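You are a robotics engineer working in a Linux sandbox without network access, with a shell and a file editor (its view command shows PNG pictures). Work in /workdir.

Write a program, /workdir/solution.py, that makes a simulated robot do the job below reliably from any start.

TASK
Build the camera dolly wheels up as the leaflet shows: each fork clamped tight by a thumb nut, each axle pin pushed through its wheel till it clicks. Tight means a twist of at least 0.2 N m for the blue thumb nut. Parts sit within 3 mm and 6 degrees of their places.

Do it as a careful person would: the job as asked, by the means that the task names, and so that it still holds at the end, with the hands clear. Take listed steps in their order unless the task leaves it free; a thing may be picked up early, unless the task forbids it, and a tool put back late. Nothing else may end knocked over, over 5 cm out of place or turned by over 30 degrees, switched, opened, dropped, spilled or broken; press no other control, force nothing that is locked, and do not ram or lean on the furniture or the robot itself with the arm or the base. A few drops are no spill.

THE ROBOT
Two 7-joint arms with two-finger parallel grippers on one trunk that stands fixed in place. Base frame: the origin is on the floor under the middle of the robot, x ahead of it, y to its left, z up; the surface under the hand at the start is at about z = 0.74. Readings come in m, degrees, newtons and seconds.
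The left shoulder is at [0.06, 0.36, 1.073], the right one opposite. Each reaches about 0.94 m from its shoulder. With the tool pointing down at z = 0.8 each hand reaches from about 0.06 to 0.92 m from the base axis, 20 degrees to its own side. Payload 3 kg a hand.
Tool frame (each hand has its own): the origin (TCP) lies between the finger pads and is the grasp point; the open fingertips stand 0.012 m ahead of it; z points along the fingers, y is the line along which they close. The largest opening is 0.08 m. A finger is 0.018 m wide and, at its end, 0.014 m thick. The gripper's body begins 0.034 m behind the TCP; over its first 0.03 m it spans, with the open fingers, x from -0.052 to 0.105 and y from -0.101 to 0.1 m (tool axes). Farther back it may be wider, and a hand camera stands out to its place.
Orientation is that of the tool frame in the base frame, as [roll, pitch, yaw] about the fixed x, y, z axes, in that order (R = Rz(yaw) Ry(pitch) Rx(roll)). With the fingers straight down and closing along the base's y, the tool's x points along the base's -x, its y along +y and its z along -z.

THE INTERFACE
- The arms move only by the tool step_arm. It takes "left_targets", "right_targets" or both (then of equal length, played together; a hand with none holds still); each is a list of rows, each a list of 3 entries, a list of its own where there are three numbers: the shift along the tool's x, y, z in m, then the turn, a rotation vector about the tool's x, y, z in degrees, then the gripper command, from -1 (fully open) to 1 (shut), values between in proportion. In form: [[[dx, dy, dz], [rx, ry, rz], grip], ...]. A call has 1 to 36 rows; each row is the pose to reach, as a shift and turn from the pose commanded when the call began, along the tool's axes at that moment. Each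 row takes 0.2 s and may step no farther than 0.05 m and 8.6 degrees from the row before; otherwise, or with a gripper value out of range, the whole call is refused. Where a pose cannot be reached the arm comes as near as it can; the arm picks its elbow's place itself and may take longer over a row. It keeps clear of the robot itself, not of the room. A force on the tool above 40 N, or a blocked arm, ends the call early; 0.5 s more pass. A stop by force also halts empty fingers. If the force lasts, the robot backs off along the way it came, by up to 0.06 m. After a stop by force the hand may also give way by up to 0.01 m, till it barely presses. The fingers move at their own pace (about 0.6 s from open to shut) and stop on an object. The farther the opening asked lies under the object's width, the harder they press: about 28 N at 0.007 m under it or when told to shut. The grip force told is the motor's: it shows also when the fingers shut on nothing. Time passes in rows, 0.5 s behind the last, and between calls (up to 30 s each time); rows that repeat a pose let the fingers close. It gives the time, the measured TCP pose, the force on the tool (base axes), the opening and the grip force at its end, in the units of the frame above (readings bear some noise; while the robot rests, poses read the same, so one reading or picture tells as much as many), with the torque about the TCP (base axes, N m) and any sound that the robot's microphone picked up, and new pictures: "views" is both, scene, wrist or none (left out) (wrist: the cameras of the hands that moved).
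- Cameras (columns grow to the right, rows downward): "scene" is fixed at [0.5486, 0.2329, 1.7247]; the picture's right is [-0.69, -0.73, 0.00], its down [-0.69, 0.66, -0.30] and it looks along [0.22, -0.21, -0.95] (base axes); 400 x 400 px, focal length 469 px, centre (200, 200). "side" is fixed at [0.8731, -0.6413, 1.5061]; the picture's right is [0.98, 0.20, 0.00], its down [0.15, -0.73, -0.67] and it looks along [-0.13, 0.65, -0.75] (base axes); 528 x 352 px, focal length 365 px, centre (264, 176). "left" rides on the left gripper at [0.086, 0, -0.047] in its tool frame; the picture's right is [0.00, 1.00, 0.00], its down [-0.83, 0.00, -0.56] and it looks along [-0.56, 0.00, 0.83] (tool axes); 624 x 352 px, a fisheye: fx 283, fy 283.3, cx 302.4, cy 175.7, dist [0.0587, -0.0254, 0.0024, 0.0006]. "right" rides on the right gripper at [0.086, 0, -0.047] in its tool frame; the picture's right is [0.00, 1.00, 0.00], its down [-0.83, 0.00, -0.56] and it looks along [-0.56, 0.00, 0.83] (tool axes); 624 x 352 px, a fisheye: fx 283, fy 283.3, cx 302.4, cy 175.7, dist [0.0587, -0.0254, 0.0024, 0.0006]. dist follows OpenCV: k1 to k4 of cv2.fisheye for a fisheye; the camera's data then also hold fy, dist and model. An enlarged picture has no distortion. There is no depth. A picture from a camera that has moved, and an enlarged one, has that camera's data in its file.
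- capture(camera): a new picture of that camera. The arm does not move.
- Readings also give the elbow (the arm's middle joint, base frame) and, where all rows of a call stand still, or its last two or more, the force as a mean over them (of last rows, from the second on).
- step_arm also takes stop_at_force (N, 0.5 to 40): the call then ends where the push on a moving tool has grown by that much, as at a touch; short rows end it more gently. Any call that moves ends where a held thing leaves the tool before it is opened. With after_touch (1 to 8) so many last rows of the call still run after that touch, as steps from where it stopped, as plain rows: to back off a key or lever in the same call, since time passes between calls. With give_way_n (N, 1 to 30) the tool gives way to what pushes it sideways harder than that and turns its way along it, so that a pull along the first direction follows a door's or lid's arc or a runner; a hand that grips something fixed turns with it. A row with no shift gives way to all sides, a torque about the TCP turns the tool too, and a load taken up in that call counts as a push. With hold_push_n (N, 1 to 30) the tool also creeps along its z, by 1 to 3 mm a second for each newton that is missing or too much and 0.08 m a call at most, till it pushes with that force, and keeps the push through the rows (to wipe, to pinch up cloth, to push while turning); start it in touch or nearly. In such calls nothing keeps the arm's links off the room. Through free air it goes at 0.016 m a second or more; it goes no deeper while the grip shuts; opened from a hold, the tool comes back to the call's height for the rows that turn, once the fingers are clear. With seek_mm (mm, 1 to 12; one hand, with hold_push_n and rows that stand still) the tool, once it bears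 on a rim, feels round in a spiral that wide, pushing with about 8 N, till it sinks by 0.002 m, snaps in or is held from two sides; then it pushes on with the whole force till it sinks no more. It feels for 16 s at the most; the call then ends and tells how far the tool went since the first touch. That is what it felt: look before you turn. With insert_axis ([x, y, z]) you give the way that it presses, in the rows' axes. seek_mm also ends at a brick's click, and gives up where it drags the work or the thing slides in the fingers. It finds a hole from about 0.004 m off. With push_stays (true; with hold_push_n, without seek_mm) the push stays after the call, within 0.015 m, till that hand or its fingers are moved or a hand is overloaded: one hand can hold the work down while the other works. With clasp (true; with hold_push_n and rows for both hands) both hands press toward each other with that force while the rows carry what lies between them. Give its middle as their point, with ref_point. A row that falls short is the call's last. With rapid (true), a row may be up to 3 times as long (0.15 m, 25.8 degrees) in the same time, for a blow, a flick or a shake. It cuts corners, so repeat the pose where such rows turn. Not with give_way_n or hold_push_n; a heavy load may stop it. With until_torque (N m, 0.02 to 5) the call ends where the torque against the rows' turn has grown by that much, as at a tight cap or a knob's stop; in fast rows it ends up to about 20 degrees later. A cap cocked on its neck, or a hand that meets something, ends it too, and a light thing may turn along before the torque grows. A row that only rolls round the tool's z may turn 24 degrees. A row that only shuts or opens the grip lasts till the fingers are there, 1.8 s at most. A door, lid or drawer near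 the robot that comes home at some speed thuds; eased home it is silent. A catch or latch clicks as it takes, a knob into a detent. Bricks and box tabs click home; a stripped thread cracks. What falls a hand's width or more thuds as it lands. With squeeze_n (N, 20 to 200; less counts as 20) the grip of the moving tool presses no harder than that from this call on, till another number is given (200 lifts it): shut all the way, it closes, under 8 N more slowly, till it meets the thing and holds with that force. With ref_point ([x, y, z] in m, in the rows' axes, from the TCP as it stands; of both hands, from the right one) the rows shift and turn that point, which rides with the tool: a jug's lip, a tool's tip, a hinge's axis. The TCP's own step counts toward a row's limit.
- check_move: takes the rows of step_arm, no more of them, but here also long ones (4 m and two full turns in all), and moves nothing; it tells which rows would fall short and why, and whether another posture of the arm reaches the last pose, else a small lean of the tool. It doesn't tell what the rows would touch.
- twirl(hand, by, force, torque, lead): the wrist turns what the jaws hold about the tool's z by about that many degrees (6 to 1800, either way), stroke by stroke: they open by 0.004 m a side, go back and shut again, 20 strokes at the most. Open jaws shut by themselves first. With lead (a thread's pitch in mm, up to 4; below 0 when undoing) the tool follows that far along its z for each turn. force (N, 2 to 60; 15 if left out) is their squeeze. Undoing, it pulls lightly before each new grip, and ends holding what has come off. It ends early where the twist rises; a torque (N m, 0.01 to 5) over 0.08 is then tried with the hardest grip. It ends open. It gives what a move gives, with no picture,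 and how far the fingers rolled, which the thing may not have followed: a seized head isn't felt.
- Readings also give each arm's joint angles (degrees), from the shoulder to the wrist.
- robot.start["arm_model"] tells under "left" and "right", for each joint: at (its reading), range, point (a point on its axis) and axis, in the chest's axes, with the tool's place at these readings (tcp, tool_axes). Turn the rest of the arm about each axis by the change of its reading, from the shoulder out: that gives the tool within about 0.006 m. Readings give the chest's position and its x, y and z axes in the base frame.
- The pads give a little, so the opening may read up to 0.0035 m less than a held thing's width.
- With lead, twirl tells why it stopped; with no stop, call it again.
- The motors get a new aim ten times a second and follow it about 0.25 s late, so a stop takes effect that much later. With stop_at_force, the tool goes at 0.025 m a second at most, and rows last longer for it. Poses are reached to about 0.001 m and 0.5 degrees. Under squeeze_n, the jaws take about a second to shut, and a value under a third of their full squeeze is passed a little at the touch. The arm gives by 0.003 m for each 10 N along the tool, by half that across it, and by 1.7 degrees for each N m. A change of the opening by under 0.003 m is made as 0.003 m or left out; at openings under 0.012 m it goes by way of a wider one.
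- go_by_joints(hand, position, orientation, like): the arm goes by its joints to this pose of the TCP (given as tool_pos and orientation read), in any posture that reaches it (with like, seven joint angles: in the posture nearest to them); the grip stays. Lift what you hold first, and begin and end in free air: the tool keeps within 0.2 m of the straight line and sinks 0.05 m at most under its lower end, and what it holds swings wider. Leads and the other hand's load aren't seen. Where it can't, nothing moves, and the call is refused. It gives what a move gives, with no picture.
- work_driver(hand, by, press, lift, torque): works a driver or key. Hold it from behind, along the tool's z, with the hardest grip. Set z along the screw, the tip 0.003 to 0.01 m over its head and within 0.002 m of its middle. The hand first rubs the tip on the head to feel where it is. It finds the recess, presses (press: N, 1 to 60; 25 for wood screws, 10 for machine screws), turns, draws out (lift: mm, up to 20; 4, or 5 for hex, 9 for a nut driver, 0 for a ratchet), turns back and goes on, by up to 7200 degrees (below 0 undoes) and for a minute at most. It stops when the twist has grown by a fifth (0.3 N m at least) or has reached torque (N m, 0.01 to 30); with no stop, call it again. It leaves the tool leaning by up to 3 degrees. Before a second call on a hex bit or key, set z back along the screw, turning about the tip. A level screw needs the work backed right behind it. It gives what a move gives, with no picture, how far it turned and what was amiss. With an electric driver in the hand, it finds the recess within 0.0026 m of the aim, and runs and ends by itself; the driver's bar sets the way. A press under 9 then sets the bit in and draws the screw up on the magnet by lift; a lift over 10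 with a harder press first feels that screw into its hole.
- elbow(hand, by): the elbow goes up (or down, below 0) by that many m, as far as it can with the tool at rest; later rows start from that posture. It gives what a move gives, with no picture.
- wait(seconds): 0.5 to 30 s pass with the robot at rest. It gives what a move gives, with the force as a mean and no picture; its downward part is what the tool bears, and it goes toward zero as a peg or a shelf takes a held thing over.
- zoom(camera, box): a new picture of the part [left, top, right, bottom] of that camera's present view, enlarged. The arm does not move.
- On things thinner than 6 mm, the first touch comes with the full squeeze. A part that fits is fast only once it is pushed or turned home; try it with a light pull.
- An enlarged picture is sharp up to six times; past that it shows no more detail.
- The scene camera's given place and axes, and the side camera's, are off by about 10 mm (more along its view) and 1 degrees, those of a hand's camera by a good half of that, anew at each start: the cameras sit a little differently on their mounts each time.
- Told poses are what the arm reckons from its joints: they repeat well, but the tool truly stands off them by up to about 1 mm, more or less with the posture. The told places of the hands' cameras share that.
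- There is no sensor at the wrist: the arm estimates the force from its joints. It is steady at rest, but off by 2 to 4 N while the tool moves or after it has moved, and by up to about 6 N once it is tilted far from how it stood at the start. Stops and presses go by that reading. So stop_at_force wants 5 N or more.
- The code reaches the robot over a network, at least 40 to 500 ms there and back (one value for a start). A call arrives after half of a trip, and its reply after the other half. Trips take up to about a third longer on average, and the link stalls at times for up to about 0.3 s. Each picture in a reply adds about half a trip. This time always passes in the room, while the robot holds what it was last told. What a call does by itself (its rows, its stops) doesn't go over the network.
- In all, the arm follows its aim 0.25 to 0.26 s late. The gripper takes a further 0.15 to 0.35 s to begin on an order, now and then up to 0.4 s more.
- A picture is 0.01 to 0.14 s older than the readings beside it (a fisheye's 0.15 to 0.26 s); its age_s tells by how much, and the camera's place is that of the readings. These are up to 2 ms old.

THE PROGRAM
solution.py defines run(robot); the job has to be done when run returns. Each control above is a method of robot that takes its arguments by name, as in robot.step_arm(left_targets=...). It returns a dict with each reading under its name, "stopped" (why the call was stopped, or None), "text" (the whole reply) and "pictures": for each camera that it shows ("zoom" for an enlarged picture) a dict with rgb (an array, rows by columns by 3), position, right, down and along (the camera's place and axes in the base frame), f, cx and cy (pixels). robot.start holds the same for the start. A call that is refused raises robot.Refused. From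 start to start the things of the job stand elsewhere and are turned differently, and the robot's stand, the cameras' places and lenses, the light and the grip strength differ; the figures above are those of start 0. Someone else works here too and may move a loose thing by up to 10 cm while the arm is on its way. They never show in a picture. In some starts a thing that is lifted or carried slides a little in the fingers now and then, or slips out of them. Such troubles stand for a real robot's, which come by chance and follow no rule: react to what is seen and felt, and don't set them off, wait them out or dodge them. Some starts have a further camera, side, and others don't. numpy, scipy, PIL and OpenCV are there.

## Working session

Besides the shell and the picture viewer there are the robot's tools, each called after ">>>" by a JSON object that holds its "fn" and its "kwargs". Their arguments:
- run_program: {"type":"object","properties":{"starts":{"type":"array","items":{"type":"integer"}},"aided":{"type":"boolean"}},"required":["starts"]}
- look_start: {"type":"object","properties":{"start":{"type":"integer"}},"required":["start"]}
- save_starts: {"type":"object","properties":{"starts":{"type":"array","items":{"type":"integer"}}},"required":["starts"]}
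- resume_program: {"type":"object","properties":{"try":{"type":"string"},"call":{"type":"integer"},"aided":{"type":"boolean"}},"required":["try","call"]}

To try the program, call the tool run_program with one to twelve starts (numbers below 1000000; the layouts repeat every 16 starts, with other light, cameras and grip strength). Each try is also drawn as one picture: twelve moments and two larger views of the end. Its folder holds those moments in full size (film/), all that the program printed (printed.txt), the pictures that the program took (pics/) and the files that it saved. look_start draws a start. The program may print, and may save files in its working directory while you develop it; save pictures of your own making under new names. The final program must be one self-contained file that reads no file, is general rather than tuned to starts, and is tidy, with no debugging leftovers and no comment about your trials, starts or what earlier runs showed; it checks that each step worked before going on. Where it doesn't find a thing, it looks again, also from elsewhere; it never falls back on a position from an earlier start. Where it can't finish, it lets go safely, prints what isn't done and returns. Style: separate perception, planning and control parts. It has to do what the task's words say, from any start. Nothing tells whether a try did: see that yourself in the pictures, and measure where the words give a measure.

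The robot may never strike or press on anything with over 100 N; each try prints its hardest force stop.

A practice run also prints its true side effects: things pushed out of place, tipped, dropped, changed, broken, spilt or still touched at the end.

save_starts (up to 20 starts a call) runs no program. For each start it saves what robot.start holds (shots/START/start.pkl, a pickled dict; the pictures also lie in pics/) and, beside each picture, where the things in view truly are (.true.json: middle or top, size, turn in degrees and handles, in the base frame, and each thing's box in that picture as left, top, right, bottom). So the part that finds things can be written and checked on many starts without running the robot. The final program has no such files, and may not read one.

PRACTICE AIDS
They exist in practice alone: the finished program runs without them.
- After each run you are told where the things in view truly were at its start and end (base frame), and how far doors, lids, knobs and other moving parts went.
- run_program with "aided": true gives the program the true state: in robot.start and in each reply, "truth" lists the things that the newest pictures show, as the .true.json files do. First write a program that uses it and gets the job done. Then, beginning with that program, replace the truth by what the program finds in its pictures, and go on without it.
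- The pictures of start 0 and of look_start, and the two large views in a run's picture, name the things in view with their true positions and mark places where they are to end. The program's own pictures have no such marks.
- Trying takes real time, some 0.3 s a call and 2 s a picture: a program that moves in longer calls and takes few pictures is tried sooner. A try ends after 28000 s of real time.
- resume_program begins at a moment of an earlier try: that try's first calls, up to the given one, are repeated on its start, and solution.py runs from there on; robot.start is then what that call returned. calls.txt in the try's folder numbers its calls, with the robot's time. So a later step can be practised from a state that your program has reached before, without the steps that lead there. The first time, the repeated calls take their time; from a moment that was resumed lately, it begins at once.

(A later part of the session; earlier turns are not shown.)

```bash
cd /workdir && ls -la . src dev runs && cat build.sh && cat src/00_head.py src/10_shapes.py
```

```text
.:
total 2920
drwxr-xr-x  8 agent agent    4096 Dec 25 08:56 .
drwxr-xr-x 22 root  root     4096 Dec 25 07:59 ..
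-rwxr-xr-x  1 agent agent     108 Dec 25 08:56 build.sh
drwxr-xr-x  3 agent agent    4096 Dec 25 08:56 dev
-rw-r--r--  1 agent agent     686 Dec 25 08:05 lay.py
-rw-r--r--  1 agent agent  493665 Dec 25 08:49 m1.png
-rw-r--r--  1 agent agent 2430401 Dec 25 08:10 m2.png
-rw-r--r--  1 agent agent     636 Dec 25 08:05 mont.py
-rw-r--r--  1 agent agent     994 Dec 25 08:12 o1.txt
-rw-r--r--  1 agent agent     995 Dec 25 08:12 o2.txt
drwxr-xr-x  2 agent agent    4096 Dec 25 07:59 pics
drwxr-xr-x 15 agent agent    4096 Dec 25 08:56 runs
drwxr-xr-x 18 agent agent    4096 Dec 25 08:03 shots
-rw-r--r--  1 agent agent    1624 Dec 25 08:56 solution.py
drwxr-xr-x  2 agent agent    4096 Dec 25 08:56 src
drwxr-xr-x  3 agent agent    4096 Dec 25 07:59 start0

dev:
total 76
drwxr-xr-x 3 agent agent  4096 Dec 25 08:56 .
drwxr-xr-x 8 agent agent  4096 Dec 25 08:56 ..
drwxr-xr-x 2 agent agent  4096 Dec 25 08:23 __pycache__
-rw-r--r-- 1 agent agent  1647 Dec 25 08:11 fit0.py
-rw-r--r-- 1 agent agent  4249 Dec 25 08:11 fitfork.py
-rw-r--r-- 1 agent agent  4214 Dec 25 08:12 fitfork2.py
-rw-r--r-- 1 agent agent  2042 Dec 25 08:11 forkcams.pkl
-rw-r--r-- 1 agent agent  4549 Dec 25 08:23 lib0.py
-rw-r--r-- 1 agent agent  1565 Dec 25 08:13 meas.py
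-rw-r--r-- 1 agent agent   269 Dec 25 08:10 showlog.py
-rw-r--r-- 1 agent agent 23647 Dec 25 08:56 sol.py

runs:
total 60
drwxr-xr-x 15 agent agent 4096 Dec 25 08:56 .
drwxr-xr-x  8 agent agent 4096 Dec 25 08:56 ..
drwxr-xr-x  3 agent agent 4096 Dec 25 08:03 002_start1
drwxr-xr-x  4 agent agent 4096 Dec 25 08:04 003_start0
drwxr-xr-x  4 agent agent 4096 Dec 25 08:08 004_start0
drwxr-xr-x  4 agent agent 4096 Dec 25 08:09 005_start0
drwxr-xr-x  4 agent agent 4096 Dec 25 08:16 006_start0
drwxr-xr-x  4 agent agent 4096 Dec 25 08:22 007_start0
drwxr-xr-x  4 agent agent 4096 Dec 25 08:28 008_start0
drwxr-xr-x  3 agent agent 4096 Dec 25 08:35 009_start0
drwxr-xr-x  4 agent agent 4096 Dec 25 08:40 010_start0
drwxr-xr-x  4 agent agent 4096 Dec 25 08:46 011_start0
drwxr-xr-x  4 agent agent 4096 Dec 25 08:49 012_start0
drwxr-xr-x  4 agent agent 4096 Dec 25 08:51 013_start0
drwxr-xr-x  4 agent agent 4096 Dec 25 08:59 014_start0

src:
total 36
drwxr-xr-x 2 agent agent  4096 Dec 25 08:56 .
drwxr-xr-x 8 agent agent  4096 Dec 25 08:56 ..
-rw-r--r-- 1 agent agent  2500 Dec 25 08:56 00_head.py
-rw-r--r-- 1 agent agent 10378 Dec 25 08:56 10_shapes.py
-rw-r--r-- 1 agent agent 10769 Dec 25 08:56 20_vision.py
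#!/bin/bash
cd /workdir; cat src/[0-9]*.py > dev/sol.py; [ "$1" = "-f" ] && cp dev/sol.py solution.py; true
"""Builds the camera dolly wheels up: forks, thumb nuts, wheels, axle pins, in the leaflet's order.

Lengths are in mm and angles in degrees; a pose is a 4 x 4 matrix in the robot's base frame.
The parts of this file: geometry, part shapes, perception, planning, control and the job itself.
"""
import itertools

import cv2
import numpy as np
from scipy.ndimage import map_coordinates
from scipy.spatial.transform import Rotation

# ----------------------------------------------------------------------------------------------
# Geometry
# ----------------------------------------------------------------------------------------------

X, Y, Z = np.eye(3)


def pose(place=(0, 0, 0), yaw=0.0, rotation=None):
    result = np.eye(4)
    c, s = np.cos(np.radians(yaw)), np.sin(np.radians(yaw))
    result[:3, :3] = [[c, -s, 0], [s, c, 0], [0, 0, 1]] if rotation is None else rotation
    result[:3, 3] = place
    return result


def turn(vector):
    """The pose that turns by a rotation vector."""
    return pose(rotation=cv2.Rodrigues(np.radians(np.asarray(vector, float)))[0])


def inverse(frame):
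    return pose(-frame[:3, :3].T @ frame[:3, 3], rotation=frame[:3, :3].T)


def apply(frame, points):
    return np.asarray(points, float) @ frame[:3, :3].T + frame[:3, 3]


def shifted(frame, shift):
    """The pose moved along the base's axes."""
    return pose(shift) @ frame


def nudged(frame, step):
    """The pose moved by three shifts and three turns along its own axes."""
    return frame @ pose(step[:3]) @ turn(step[3:])


def difference(start, end):
    """The step that nudges one pose into the other."""
    between = inverse(start) @ end
    return np.r_[between[:3, 3], Rotation.from_matrix(between[:3, :3]).as_rotvec(degrees=True)]


def bearing(vector):
    return np.degrees(np.arctan2(vector[1], vector[0]))


def yaw_of(frame):
    return bearing(frame[:3, 0])


def wrapped(angle):
    return (angle + 180.0) % 360.0 - 180.0


def unit(vectors):
    return vectors / (np.linalg.norm(vectors, axis=-1, keepdims=True) + 1e-12)


def apart(first, second):
    """Distance between two poses, seen from above."""
    return np.linalg.norm(first[:2, 3] - second[:2, 3])


def tool_pose(place, heading, lean=0.0):
    """Fingers down, the hand's camera looking along the heading; lean tips the fingers that way."""
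    return pose(place, heading) @ turn((0, -lean, 0)) @ pose(rotation=np.diag([-1.0, 1.0, -1.0]))


def heading_of(tool):
    return bearing(tool[:3, 1]) - 90.0


# ----------------------------------------------------------------------------------------------
# Part shapes
# ----------------------------------------------------------------------------------------------

TABLE_Z = 740.0
DECK_HALF = (125.0, 90.0)
DECK_TOP = 8.0
STUD_AT = (50.0, 60.0)
STUD_HEIGHT = 13.0
DOWEL_X = 27.0
PLATE_TOP = 4.0
WALLS = ((40.0, 45.0), (65.0, 70.0))
SLOT_X = 55.0
FORK_TOP = 41.0
AXLE_Z = 32.0
NUT_HEIGHT = 16.0
WHEEL_RADIUS = 25.0
PIN_HEAD = 18.0
PIN_SHAFT = 36.0


class Shape:
    """A rigid part as a camera sees it: sharp edges, turned bodies and the solids that hide them."""

    def __init__(self, spacing):
        self.spacing = spacing
        self.rows = np.zeros((0, 13))
        self.sides = np.zeros((0, 14))
        self.boxes = []
        self.rods = []

    def _add(self, points, tangents, face_a, face_b, sharp):
        columns = np.broadcast_arrays(points, tangents, face_a, face_b)
        flags = np.full((len(points), 1), float(sharp))
        self.rows = np.vstack([self.rows, np.hstack([*columns, flags])])

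    def _shares(self, length):
        count = max(1, int(round(length / self.spacing)))
        return (np.arange(count)[:, None] + 0.5) / count

    def edge(self, start, end, face_a, face_b):
        """A straight edge between two faces, given by their normals."""
        start, span = np.array(start, float), np.subtract(end, start)
        points = start + span * self._shares(np.linalg.norm(span))
        self._add(points, unit(span), face_a, face_b, True)

    def turned(self, origin, axis, profile, sharp=(), sides=True, count=20):
        """A body of revolution with a profile of (height, radius), its inside on the axis's side.

        The rings listed as sharp are edges wherever they show; the others only on the skyline.
        """
        origin, profile = np.array(origin, float), np.array(profile, float)
        first = unit(np.cross(axis, Y if abs(axis[1]) < 0.5 else Z))
        angles = 2 * np.pi * (np.arange(count)[:, None] + 0.5) / count
        radial = np.cos(angles) * first + np.sin(angles) * np.cross(axis, first)
        slopes = unit(np.diff(profile, axis=0))
        faces = [along * radial - outward * axis for along, outward in slopes]
        for k in range(1, len(profile) - 1):
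            points = origin + profile[k, 0] * axis + profile[k, 1] * radial
            self._add(points, np.cross(axis, radial), faces[k - 1], faces[k], k in sharp)
        for low, high, slope in zip(profile[:-1], profile[1:], slopes):
            if sides and high[0] - low[0] > 1.5:
                for spot in low + (high - low) * self._shares(1.5 * np.linalg.norm(high - low)):
                    self.sides = np.vstack([self.sides, np.r_[origin + spot[0] * axis, axis, spot[1], slope,
                                                              np.zeros(5)]])

    def ring(self, centre, axis, radius, count=20):
        """A circle on a flat face."""
        self.turned(centre, axis, [(0, radius + 1), (0, radius), (0, 0)], sharp=(1,), count=count)

    def outline(self, eye):
        """Points and tangents of the edges that show from a place in the part's own frame."""
        sight = unit(eye - self.rows[:, :3])
        facing = np.stack([(sight * self.rows[:, k:k + 3]).sum(1) for k in (6, 9)])
        shows = (facing.max(0) > 0.05) & ((self.rows[:, 12] > 0) | (facing.min(0) < 0.05))
        points, tangents = [self.rows[shows, :3]], [self.rows[shows, 3:6]]
        centre, axis = self.sides[:, :3], self.sides[:, 3:6]
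        radius, along, outward = self.sides[:, 6:9].T
        height = ((eye - centre) * axis).sum(1)
        across = eye - centre - height[:, None] * axis
        cosine = (radius + height * outward / along) / (np.linalg.norm(across, axis=1) + 1e-9)
        grazed = np.abs(cosine) < 0.95
        sine = np.sqrt(1 - np.clip(cosine, -1, 1) ** 2)
        for sign in (-1, 1):
            radial = cosine[:, None] * unit(across) + sign * sine[:, None] * np.cross(axis, unit(across))
            points.append((centre + radius[:, None] * radial)[grazed])
            tangents.append((along[:, None] * axis + outward[:, None] * radial)[grazed])
        points, tangents = np.vstack(points), np.vstack(tangents)
        free = ~self.hides(points, eye)
        return points[free], tangents[free]

    def hides(self, points, eye, margin=-0.6):
        """Which points lie behind the part's solids, these grown by the margin."""
        hidden = np.zeros(len(points), bool)
        rays = eye - points + 1e-9
        for low, high in self.boxes:
            enter, leave = (np.subtract(low, margin) - points) / rays, (np.add(high, margin) - points) / rays
            near, far = np.minimum(enter, leave).max(1), np.maximum(enter, leave).min(1)
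            hidden |= (far > np.maximum(near, 0)) & (near < 1)
        for origin, axis, low, high, radius in self.rods:
            height, rise = (points - origin) @ axis, rays @ axis + 1e-9
            enter, leave = (low - margin - height) / rise, (high + margin - height) / rise
            near, far = np.maximum(np.minimum(enter, leave), 0), np.minimum(np.maximum(enter, leave), 1)
            offset, drift = points - origin - np.outer(height, axis), rays - np.outer(rise, axis)
            closest = np.clip(-(offset * drift).sum(1) / (drift * drift).sum(1), near, far)
            hidden |= (far > near) & (np.linalg.norm(offset + closest[:, None] * drift, axis=1) < radius + margin)
        return hidden


def deck_shape(half=(124.6, 89.6), top=7.7, stud=STUD_AT, dowel_x=DOWEL_X, stud_radius=3.9, stud_height=STUD_HEIGHT,
               stud_tip=2.8, dowel_radius=3.0, dowel_height=4.0, dowel_tip=1.7, ring=(8.0, 4.0)):
    """Origin under the middle, x along the long side."""
    shape = Shape(6.0)
    for sign in (-1, 1):
        for z, face in ((top, Z), (0.3, -Z)):
            shape.edge((-112, sign * half[1], z), (112, sign * half[1], z), face, sign * Y)
            shape.edge((sign * half[0], -77, z), (sign * half[0], 77, z), face, sign * X)
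    for radius in ring:
        shape.ring((0, 0, DECK_TOP + 0.3), Z, radius)
    shape.spacing = 2.5
    for sx, sy in itertools.product((-1, 1), repeat=2):
        foot = np.array([sx * stud[0], sy * stud[1], DECK_TOP])
        shape.turned(foot, Z, [(0, 0), (0, stud_radius), (stud_height - 1.2, stud_radius), (stud_height, stud_tip),
                               (stud_height, 0)], sharp=(3,), count=14)
        shape.rods.append((foot, Z, 0, stud_height - 0.5, stud_radius))
        shape.turned(foot + sx * dowel_x * X, Z, [(0, 0), (0, dowel_radius), (dowel_height - 1.3, dowel_radius),
                                                  (dowel_height, dowel_tip), (dowel_height, 0)],
                     sharp=(2, 3), sides=False, count=10)
    return shape


def fork_shape(tail=-13.75, half=18.75, plate=3.75, dowel_x=DOWEL_X, walls=(40.25, 44.75, 65.25, 69.75), end=69.75,
               wall_half=17.75, top=40.75, axle_z=AXLE_Z, holes=(4.2, 3.2, 4.5), bore_z=3.2):
    """Origin under the stud's hole, x toward the walls."""
    shape = Shape(3.0)
    for z, face in ((plate, Z), (0.25, -Z)):
        shape.edge((tail, -half, z), (tail, half, z), face, -X)
        for sign in (-1, 1):
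            shape.edge((tail, sign * half, z), (walls[0] if z > 1 else end, sign * half, z), face, sign * Y)
    shape.edge((end, -half, 0.25), (end, half, 0.25), -Z, X)
    shape.boxes.append(((tail, -half, 0), (end, half, plate)))
    for x, face in zip(walls, (-X, X, -X, X)):
        shape.edge((x, -wall_half, top), (x, wall_half, top), Z, face)
        shape.ring((x, 0, axle_z), face, holes[2], count=12)
        for sign in (-1, 1):
            shape.edge((x, sign * wall_half, 15), (x, sign * wall_half, top), sign * Y, face)
    for inner, outer in (walls[:2], walls[2:]):
        shape.boxes.append(((inner, -wall_half, 0), (outer, wall_half, top)))
        for sign in (-1, 1):
            shape.edge((inner, sign * wall_half, top), (outer, sign * wall_half, top), Z, sign * Y)
    shape.boxes.append(((walls[1], -wall_half, 0), (walls[2], wall_half, 8)))
    shape.ring((0, 0, bore_z), Z, holes[0], count=14)
    shape.ring((dowel_x, 0, bore_z), Z, holes[1], count=12)
    return shape


def nut_shape(radius=12.6, height=NUT_HEIGHT, boss=(2.0, 9.0), hole=4.2):
    """Origin under the middle, z up."""
    shape = Shape(3.0)
    shape.turned((0, 0, 0), Z, [(boss[0], 0), (boss[0], radius), (height, radius), (height, 0)], sharp=(2,), count=32)
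    shape.ring((0, 0, height), Z, hole, count=24)
    shape.rods.append((np.zeros(3), Z, boss[0], height, radius))
    return shape


def wheel_shape(crown=WHEEL_RADIUS, shoulder=(6.5, 24.3), face=(8.8, 21.5), tyre=17.5, hub=(9.0, 9.0)):
    """Origin in the middle, x along the axle."""
    shape = Shape(3.0)
    flank = [(face[0], face[1]), (shoulder[0], shoulder[1])]
    profile = [(-face[0], 0)] + [(-a, r) for a, r in flank] + [(0, crown)] + flank[::-1] + [(face[0], 0)]
    shape.turned((0, 0, 0), X, profile, count=48)
    for sign in (-1, 1):
        shape.ring((sign * face[0], 0, 0), sign * X, tyre, count=24)
        shape.ring((sign * hub[0], 0, 0), sign * X, hub[1], count=16)
    shape.rods.append((np.zeros(3), X, -face[0], face[0], shoulder[1] - 1))
    return shape


def pin_shape(head=PIN_HEAD, radius=7.5, chamfer=1.0, shaft=PIN_SHAFT, shaft_radius=2.9, point=(6.0, 0.8)):
    """Origin where the shaft leaves the head, x toward the head."""
    shape = Shape(2.5)
    shape.turned((0, 0, 0), X, [(0, 0), (0, radius), (head - chamfer, radius), (head, radius - chamfer), (head, 0)],
                 sharp=(1,), count=24)
    shape.turned((0, 0, 0), X, [(-shaft, 0), (-shaft, point[1]), (point[0] - shaft, shaft_radius), (0, shaft_radius)],
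                 count=8)
    shape.rods.append((np.zeros(3), X, 0, head, radius))
    return shape


def finger_shape(opening):
    """What the fingers and the gripper's body hide, in the tool frame."""
    shape = Shape(1.0)
    for sign in (-1, 1):
        for near, far, top, bottom in ((0, 14, -12, 12), (7, 28, -22, -8), (14, 45, -36, -18)):
            ys = sorted(sign * (opening / 2 + y) for y in (near, far))
            shape.boxes.append(((-9, ys[0], top), (9, ys[1], bottom)))
    return shape


SHAPES = {"deck": deck_shape(), "fork": fork_shape(), "nut": nut_shape(), "wheel": wheel_shape(), "pin": pin_shape()}
```

```bash
cd /workdir && cat src/20_vision.py && cat dev/lib0.py && cat solution.py && cat dev/showlog.py mont.py
```

```text
# ----------------------------------------------------------------------------------------------
# Perception
# ----------------------------------------------------------------------------------------------

NOMINAL_MOUNT = pose((86.0, 0.0, -47.5), rotation=np.column_stack(
    [Y, unit(np.array([-0.8275, 0, -0.5615])), unit(np.array([-0.5615, 0, 0.8275]))]))
MOUNT_SPREAD = np.array([6.0, 6.0, 6.0, 0.7, 0.7, 0.7])
RESTING = np.array([30.0, 30.0, 0.1, 0.05, 0.05, 30.0])
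DIRECTIONS = 8


def lens_project(lens, local):
    """Pixels of points given in a camera's own frame."""
    if "dist" not in lens:
        return local[..., :2] / np.maximum(local[..., 2:], 1.0) * lens["f"] + (lens["cx"], lens["cy"])
    off_axis = np.linalg.norm(local[..., :2], axis=-1, keepdims=True) + 1e-9
    angle = np.arctan2(off_axis, local[..., 2:])
    bent = angle * (1 + sum(k * angle ** (2 * n + 2) for n, k in enumerate(lens["dist"])))
    return local[..., :2] / off_axis * bent * (lens["f"], lens["fy"]) + (lens["cx"], lens["cy"])


class View:
    """A hand camera's picture, with the tool's pose, the camera's mount and what may hide a part."""

    def __init__(self, picture, tool, mount, opening):
        self.lens, self.rgb, self.tool, self.mount = picture, picture["rgb"], tool, mount
        self.blockers = [(finger_shape(opening), tool)]
        logs = np.log(cv2.GaussianBlur(self.rgb.astype(np.float32), (0, 0), 0.8) + 14.0)
        red, green, blue = cv2.split(logs)
        self.tone = cv2.merge([(red + green + blue) / 3, 0.9 * (red - green), 0.9 * (blue - green)])
        self.slopes = [cv2.Sobel(self.tone, cv2.CV_32F, *order, scale=1 / 8) for order in ((1, 0), (0, 1))]
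        self.grain = 0.002 + float(np.median(np.sqrt((self.slopes[0] ** 2 + self.slopes[1] ** 2).sum(2))))
        self._maps = {}

    @property
    def camera(self):
        return self.tool @ self.mount

    def project(self, points):
        return lens_project(self.lens, apply(inverse(self.camera), points))

    def inside(self, pixels, border=3):
        return ((pixels >= border) & (pixels < np.array(self.rgb.shape[1::-1]) - border)).all(-1)

    def scale(self, point):
        """Pixels per mm near a point."""
        return self.lens["f"] / np.linalg.norm(point - self.camera[:3, 3])

    def on_plane(self, pixel, height):
        """Where a pixel's ray meets a level plane, or None."""
        flat = (np.asarray(pixel, float) - (self.lens["cx"], self.lens["cy"])) / self.lens["f"]
        ray = np.r_[flat, 1.0]
        if "dist" in self.lens:
            bent = angle = np.linalg.norm(flat) + 1e-9
            for _ in range(6):
                angle = bent / (1 + sum(k * angle ** (2 * n + 2) for n, k in enumerate(self.lens["dist"])))
            ray = np.r_[flat / bent * np.sin(angle), np.cos(angle)]
        ray, eye = self.camera[:3, :3] @ ray, self.camera[:3, 3]
        return eye + ray * (height - eye[2]) / ray[2] if ray[2] < -0.05 else None

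    def unblocked(self, points):
        free = np.ones(len(points), bool)
        for shape, frame in self.blockers:
            back = inverse(frame)
            free &= ~shape.hides(apply(back, points), apply(back, self.camera[:3, 3]), margin=0.4)
        return free

    def outline(self, shape, frame, blocked=True):
        """The shape's edge points that show, in its own frame, with their pixels and normals."""
        points, tangents = shape.outline(apply(inverse(frame), self.camera[:3, 3]))
        world = apply(frame, points)
        pixels = self.project(world)
        run = self.project(apply(frame, points + tangents)) - pixels
        keep = np.linalg.norm(run, axis=1) > 0.25 * self.scale(frame[:3, 3])
        if blocked:
            keep &= self.inside(pixels) & self.unblocked(world)
        return points[keep], pixels[keep], unit(run[keep])[:, ::-1] * (1, -1)

    def edge_maps(self, slack):
        """For each direction, how clearly an edge lies across it within so many pixels."""
        if slack not in self._maps:
            angles = np.pi * np.arange(DIRECTIONS) / DIRECTIONS
            xx, xy, yy = ((a * b).sum(2) for a, b in itertools.combinations_with_replacement(self.slopes, 2))
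            across = [np.sqrt(np.abs(c * c * xx + 2 * c * s * xy + s * s * yy)).astype(np.float32)
                      for c, s in zip(np.cos(angles), np.sin(angles))]
            disc = cv2.getStructuringElement(cv2.MORPH_ELLIPSE, (2 * slack + 1,) * 2)
            maps = []
            for k in range(DIRECTIONS):
                clear = np.maximum(across[k] - 1.3 * across[k - DIRECTIONS // 2], 0) ** 2
                maps.append(cv2.blur(cv2.dilate(clear / (clear + (3 * self.grain) ** 2), disc), (3, 3)))
            maps = np.array(maps) - 0.5 * np.mean(maps, axis=0)
            maps[:, [0, -1], :] = maps[:, :, [0, -1]] = 0.1
            self._maps[slack] = maps
        return self._maps[slack]

    def nearest_edges(self, pixels, normals, span):
        """For each pixel the offset along its normal to the likeliest edge, and that edge's clearness."""
        steps = np.arange(-np.ceil(span) - 1, np.ceil(span) + 1.1, 0.5)
        spots = (pixels[:, None] + steps[:, None] * normals[:, None]).astype(np.float32)
        sx, sy = (cv2.remap(slope, spots, None, cv2.INTER_CUBIC, borderMode=cv2.BORDER_REPLICATE)
                  for slope in self.slopes)
        nx, ny = normals[:, 0, None, None], normals[:, 1, None, None]
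        across, along = np.linalg.norm(sx * nx + sy * ny, axis=2), np.linalg.norm(sx * ny - sy * nx, axis=2)
        before, middle, after = across[:, :-2], across[:, 1:-1], across[:, 2:]
        clear = np.maximum(middle - along[:, 1:-1], 0) * ((middle >= before) & (middle > after))
        merit = np.sqrt(clear) * np.exp(-0.5 * (steps[1:-1] / (0.7 * span)) ** 2)
        best = np.arange(len(pixels)), merit.argmax(1)
        fraction = (before - after)[best] / (2 * (before - 2 * middle + after)[best] - 1e-9)
        clearness = clear[best] ** 2 / (clear[best] ** 2 + (2.5 * self.grain) ** 2)
        return steps[1:-1][best[1]] + 0.5 * np.clip(fraction, -1, 1), clearness

    def colour_mask(self, kind):
        """Pixels in the colour of the nuts, the wheels' tyres or the pins' heads."""
        red, green, blue = cv2.split(np.log(cv2.GaussianBlur(self.rgb.astype(np.float32), (0, 0), 0.8) + 6.0))
        if kind == "nut":
            return (blue - red > 0.5) & (blue - green > 0.15) & (green - red > 0.08)
        if kind == "wheel":
            return (green - red > 0.25) & (green - blue > 0.12)
        return (red - green > 0.55) & (red - green > 2.2 * (green - blue))


def search(view, shape, rest, centre, radius, yaws, step, count=3):
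    """The best poses of a shape that lies as `rest` does, turned by the yaws and moved near the centre."""
    slack = max(1, int(round(0.5 * step * view.scale(np.r_[centre[:2], rest[2, 3]]))))
    maps = view.edge_maps(slack)
    half = min(radius, 20.0)
    line = np.arange(-(half // step), half // step + 1) * step
    shifts = np.array(list(itertools.product(line, line)))
    pitch = len(line) * step
    tiles = np.arange(-np.round(radius / pitch), np.round(radius / pitch) + 1) * pitch
    found = []
    for tile in itertools.product(tiles, tiles):
        place = np.r_[centre[:2] + np.array(tile), 0.0]
        if np.hypot(*tile) > radius + half:
            continue
        for yaw in yaws:
            frame = pose(place, yaw) @ rest
            points, pixels, normals = view.outline(shape, frame, blocked=radius <= half)
            stride = 1 + len(points) // 110
            world, pixels, normals = apply(frame, points[::stride]), pixels[::stride], normals[::stride]
            if view.inside(pixels).sum() < 12:
                continue
            rates = np.stack([view.project(world + axis) - pixels for axis in (X, Y)], axis=-1)
            columns, rows = np.rint(pixels[..., None] + rates @ shifts.T).astype(int).transpose(1, 0, 2)
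            bins = np.rint(np.arctan2(normals[:, 1], normals[:, 0]) / np.pi * DIRECTIONS).astype(int) % DIRECTIONS
            scores = maps[bins[:, None], rows.clip(0, maps.shape[1] - 1), columns.clip(0, maps.shape[2] - 1)].mean(0)
            found.append((scores.max(), shifted(frame, np.r_[shifts[scores.argmax()], 0])))
    best = []
    for _, frame in sorted(found, key=lambda item: -item[0]):
        if all(apart(frame, other) > 2.5 * step or abs(wrapped(yaw_of(frame) - yaw_of(other))) > 14 for other in best):
            best.append(frame)
            if len(best) == count:
                break
    return best


def edge_equations(view, shape, frame, span, with_mount=False):
    """Weighted rows and right sides that tie a step of the pose (and of the mount) to the edges seen."""
    points, pixels, normals = view.outline(shape, frame)
    if len(points) < 8:
        return np.zeros((0, 12 if with_mount else 6)), np.zeros(0)
    scale = view.scale(frame[:3, 3])
    span = max(span * scale, 1.5)
    offsets, clearness = view.nearest_edges(pixels, normals, span)
    seen = inverse(view.camera) @ frame
    local = apply(seen, points)
    pull = np.stack([((lens_project(view.lens, local + 0.1 * axis) - pixels) * normals).sum(1) / 0.1
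                     for axis in (X, Y, Z)], axis=1)
    own = pull @ seen[:3, :3]
    rows = [own, np.radians(np.cross(points, own))]
    if with_mount:
        rows += [-pull, -np.radians(np.cross(local, pull))]
    weights = np.sqrt(clearness / (1 + (offsets / (0.4 * span)) ** 2) ** 2) / max(0.6 * scale, 1.5)
    return np.hstack(rows) * weights[:, None], offsets * weights


def support(view, shape, frame):
    """The share of the shape's outline that edges in the picture bear out."""
    points, pixels, normals = view.outline(shape, frame)
    if len(points) < 20:
        return 0.0
    slack = max(0.45 * view.scale(frame[:3, 3]), 0.9)
    offsets, clearness = view.nearest_edges(pixels, normals, 1.5 * slack)
    return float(np.mean(clearness * np.exp(-0.5 * (offsets / slack) ** 4)))


def fit(views, shape, start, spread, spans=(2.5, 2.0, 1.5, 1.0, 0.8, 0.6, 0.6), prior=None):
    """The pose that lays the outline on the pictures' edges, and its support.

    The spread tells how far each of the pose's own six axes may stray from the prior (or the start).
    """
    prior, frame = start if prior is None else prior, start
    for span in spans:
        equations = [edge_equations(view, shape, frame, span) for view in views]
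        rows = np.vstack([part[0] for part in equations] + [np.diag(1 / spread)])
        sides = np.concatenate([part[1] for part in equations] + [difference(frame, prior) / spread])
        frame = nudged(frame, np.linalg.lstsq(rows, sides, rcond=None)[0])
    return frame, min(support(view, shape, frame) for view in views)


import numpy as np, pickle
from scipy.spatial.transform import Rotation as Rot
def Rdown(psi, pitch=0.0, roll=0.0):
    """tool orientation: heading psi (deg) of camera look; pitch>0 leans the fingers toward the heading"""
    return (Rot.from_euler('z',psi,degrees=True)*Rot.from_euler('y',-pitch,degrees=True)*Rot.from_euler('x',roll,degrees=True)).as_matrix() @ np.diag([-1.,1,-1])
class Dev:
    def __init__(s, robot):
        s.robot=robot; s.last=robot.start; s.grip={h:1-2*min(robot.start[h+'_width'],.08)/.08 for h in('left','right')}
        for h in s.grip:
            if robot.start[h+'_grasp_force']>5: s.grip[h]=1
        s.log=[]
    def note(s,r,tag=''):
        s.last={**{k:v for k,v in s.last.items() if 'sound' not in k},**r}; return r
    def pose(s,h):
        return np.array(s.last[h+'_tool_pos']), Rot.from_euler('xyz',s.last[h+'_orientation'],degrees=True).as_matrix()
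    def rows(s,h,p,R,step=0.04,ang=8,grip=None):
        p0,R0=s.pose(h); d=R0.T@(np.array(p)-p0); rv=Rot.from_matrix(R0.T@R).as_rotvec(degrees=True)
        n=max(1,int(np.ceil(max(np.linalg.norm(d)/step,np.linalg.norm(rv)/ang))))
        g=s.grip[h] if grip is None else grip
        return [[(d*(k+1)/n).tolist(),(rv*(k+1)/n).tolist(),g] for k in range(n)]
    def go(s,h,p,R=None,step=0.04,fine=0,**kw):
        if R is None: R=s.pose(h)[1]
        for it in range(1+fine):
            while True:
                rows=s.rows(h,p,R,step)
                r=s.note(s.robot.step_arm(**{h+'_targets':rows[:36]},views='none',**kw))
                if r['stopped']: print('stopped',r['stopped']); return r
                if len(rows)<=36: break
        return r
    def rel(s,h,d,n=1,rv=(0,0,0),**kw):
        R0=s.pose(h)[1]; d=R0.T@np.array(d,float); rv=R0.T@np.array(rv,float)
        return s.note(s.robot.step_arm(**{h+'_targets':[[(d*(k+1)/n).tolist(),(rv*(k+1)/n).tolist(),s.grip[h]] for k in range(n)]},views='none',**kw))
    def jaw(s,h,w,**kw):
        s.grip[h]=float(np.clip(1-2*w/0.08,-1,1))
        return s.note(s.robot.step_arm(**{h+'_targets':[[[0,0,0],[0,0,0],s.grip[h]]]*2},views='none',**kw))
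    def show(s,h,tag=''):
        r=s.last
        print(tag,'t=%.1f'%r['time_s'],r[h+'_tool_pos'],r[h+'_orientation'],'F',r[h+'_force'],'T',r[h+'_wrist_torque'],'w',r[h+'_width'],r[h+'_grasp_force'],r['stopped'], {k:v for k,v in r.items() if 'sound' in k})
    def keep(s,r,cam,tag):
        s.log.append(dict(tag=tag,cam=cam,pic=r['pictures'].get('zoom',r['pictures'].get(cam)),read={k:v for k,v in s.last.items() if k not in('pictures','text')}))
    def cap(s,cam,tag=''):
        r=s.note(s.robot.capture(camera=cam)); s.keep(r,cam,tag); return r['pictures'][cam]
    def zoom(s,cam,box,tag=''):
        r=s.note(s.robot.zoom(camera=cam,box=[int(b) for b in box])); s.keep(r,cam,tag); return r['pictures']['zoom']
    def save(s,name='log.pkl'):
        pickle.dump(s.log,open(name,'wb'))
def fish(pic,P):
    d=np.asarray(P)-pic['position']; x,y,z=d@pic['right'],d@pic['down'],d@pic['along']
    r=np.hypot(x,y)+1e-12; th=np.arctan2(r,z); k=pic['dist']
    td=th*(1+k[0]*th**2+k[1]*th**4+k[2]*th**6+k[3]*th**8)
    return np.stack([pic['cx']+pic['f']*td*x/r,pic['cy']+pic['fy']*td*y/r],-1)
def campose(psi,pitch,target,dist):
    R=Rdown(psi,pitch); along=R@np.array([-0.56,0,0.828]); c=np.array(target)-dist*along
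    return c-R@np.array([0.086,0,-0.047]),R
def zoom_at(D,h,P,half,tag):
    p,R=D.pose(h); a=np.array([-.5615,0,.8275]); C=R@np.stack([[0,1,0],np.cross(a,[0,1,0]),a],1)
    pic=dict(D.robot.start['pictures'][h]); pic.update(position=p+R@[.086,0,-.0475]+C@[.0073,.0034,-.0033],right=C[:,0],down=C[:,1],along=C[:,2])
    u=fish(pic,np.array(P)); box=[u[0]-half,u[1]-half,u[0]+half,u[1]+half]
    try: z=D.zoom(h,box,tag); print('   zoom',np.round(box),z['f'],z['cx'],z['cy'],z['rgb'].shape)
    except D.robot.Refused as e: print('refused',box,e)
def Rz(a): return Rot.from_euler('z',a,degrees=True).as_matrix()
def head(r): print('   >>',[l for l in r['text'].split('\n') if not l.startswith(('right_','chest','left_tool','left_orient','left_elbow','time_s','left_force','left_wrist','left_width','left_grasp','left_joint','left joints'))])
def truth(r,name):
    return [(t['centre'],t['yaw']) for t in r.get('truth',[]) if name in t['name']]
def init(robot,start=0):
    robot.start['pictures']=pickle.load(open('/workdir/shots/%d/start.pkl'%start,'rb'))['pictures']
    if 'left_tool_pos' not in robot.start: robot.start.update({k:v for k,v in robot.wait(seconds=.5).items() if k!='pictures'})
    return Dev(robot)
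import sys; sys.path.insert(0,'/workdir/dev')
from lib0 import *
def run(robot):
    D=Dev(robot); h='left'; rng=np.random.default_rng(0)
    D.go('right',[0.55,-0.40,1.0],Rdown(0))
    def look(psi,pitch,T,dist,size,tag,off=.03):
        T=np.array(T); p,R=campose(psi,pitch,T+rng.uniform(-off,off,3)*[1,1,0],dist); p[2]=max(p[2],.83)
        D.go(h,p,R); zoom_at(D,h,T,min(int(size/dist*283),120),tag)
    F=[0.62,0.159,0.755]
    for a in [(0,-30,.15),(-40,0,.26),(-90,10,.17),(-130,-10,.28),(-180,0,.16),(-200,-20,.22),(-90,-30,.3),(30,10,.2),(70,0,.15)]: look(a[0],a[1],F,a[2],.055,'fork')
    N=[.699,.160,.748]
    for a in [(60,0,.16),(0,-20,.14),(-90,15,.2),(-170,0,.15)]: look(a[0],a[1],N,a[2],.025,'nut',.01)
    P=[.775,.221,.756]
    for a in [(-150,0,.17),(-63,-15,.15),(-63,10,.2),(20,0,.17),(70,0,.17)]: look(a[0],a[1],P,a[2],.035,'pin',.01)
    W=[.864,.289,.771]
    for a in [(26,0,.17),(-20,0,.18),(-60,0,.19),(26,15,.22),(70,10,.2)]: look(a[0],a[1],W,a[2],.035,'wheel',.01)
    S=np.array([.8006,-.0478,.748])+Rz(69)@[.06,.06,0]
    for a in [(20,0,.15),(-21,0,.2),(-70,0,.15),(-111,0,.2),(-150,0,.15)]: look(a[0],a[1],S,a[2],.05,'deck',.01)
    S=np.array([.8006,-.0478,.748])
    for a in [(0,0,.3),(-40,0,.3),(-70,0,.32),(20,10,.3)]: look(a[0],a[1],S,a[2],.15,'deck',.01)
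    # small moves, to compare commanded, told and seen places
    look(0,0,F,.16,.055,'small',0)
    for k in range(12):
        d=rng.uniform(-1,1,3)*[.0005,.002,.02][k%3]; D.rel(h,d,1); zoom_at(D,h,F,95,'small'); D.log[-1]['d']=d
        D.note(robot.wait(seconds=.5)); D.log[-1]['later']=D.last['left_tool_pos']
    D.save()
import sys,pickle; sys.path.insert(0,'/workdir')
from mont import mont
L=pickle.load(open(sys.argv[1]+'/log.pkl','rb'))
idx=[int(i) for i in sys.argv[5:]] or range(len(L))
mont([L[i]['pic']['rgb'] for i in idx], sys.argv[2], int(sys.argv[3]), int(sys.argv[4]) or None)
import sys
from PIL import Image
def mont(files, out, cols=3, size=None):
    ims=[Image.open(f).convert('RGB') if isinstance(f,str) else Image.fromarray(f) for f in files]
    if size: ims=[i.resize((int(i.width*size/max(i.width,i.height)), int(i.height*size/max(i.width,i.height))), Image.LANCZOS) for i in ims]
    w=max(i.width for i in ims); h=max(i.height for i in ims)
    rows=(len(ims)+cols-1)//cols
    M=Image.new('RGB',(w*cols,h*rows))
    for k,i in enumerate(ims): M.paste(i,((k%cols)*w,(k//cols)*h))
    M.save(out)
if __name__=='__main__':
    mont(sys.argv[4:], sys.argv[1], int(sys.argv[2]), int(sys.argv[3]) or None)
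```

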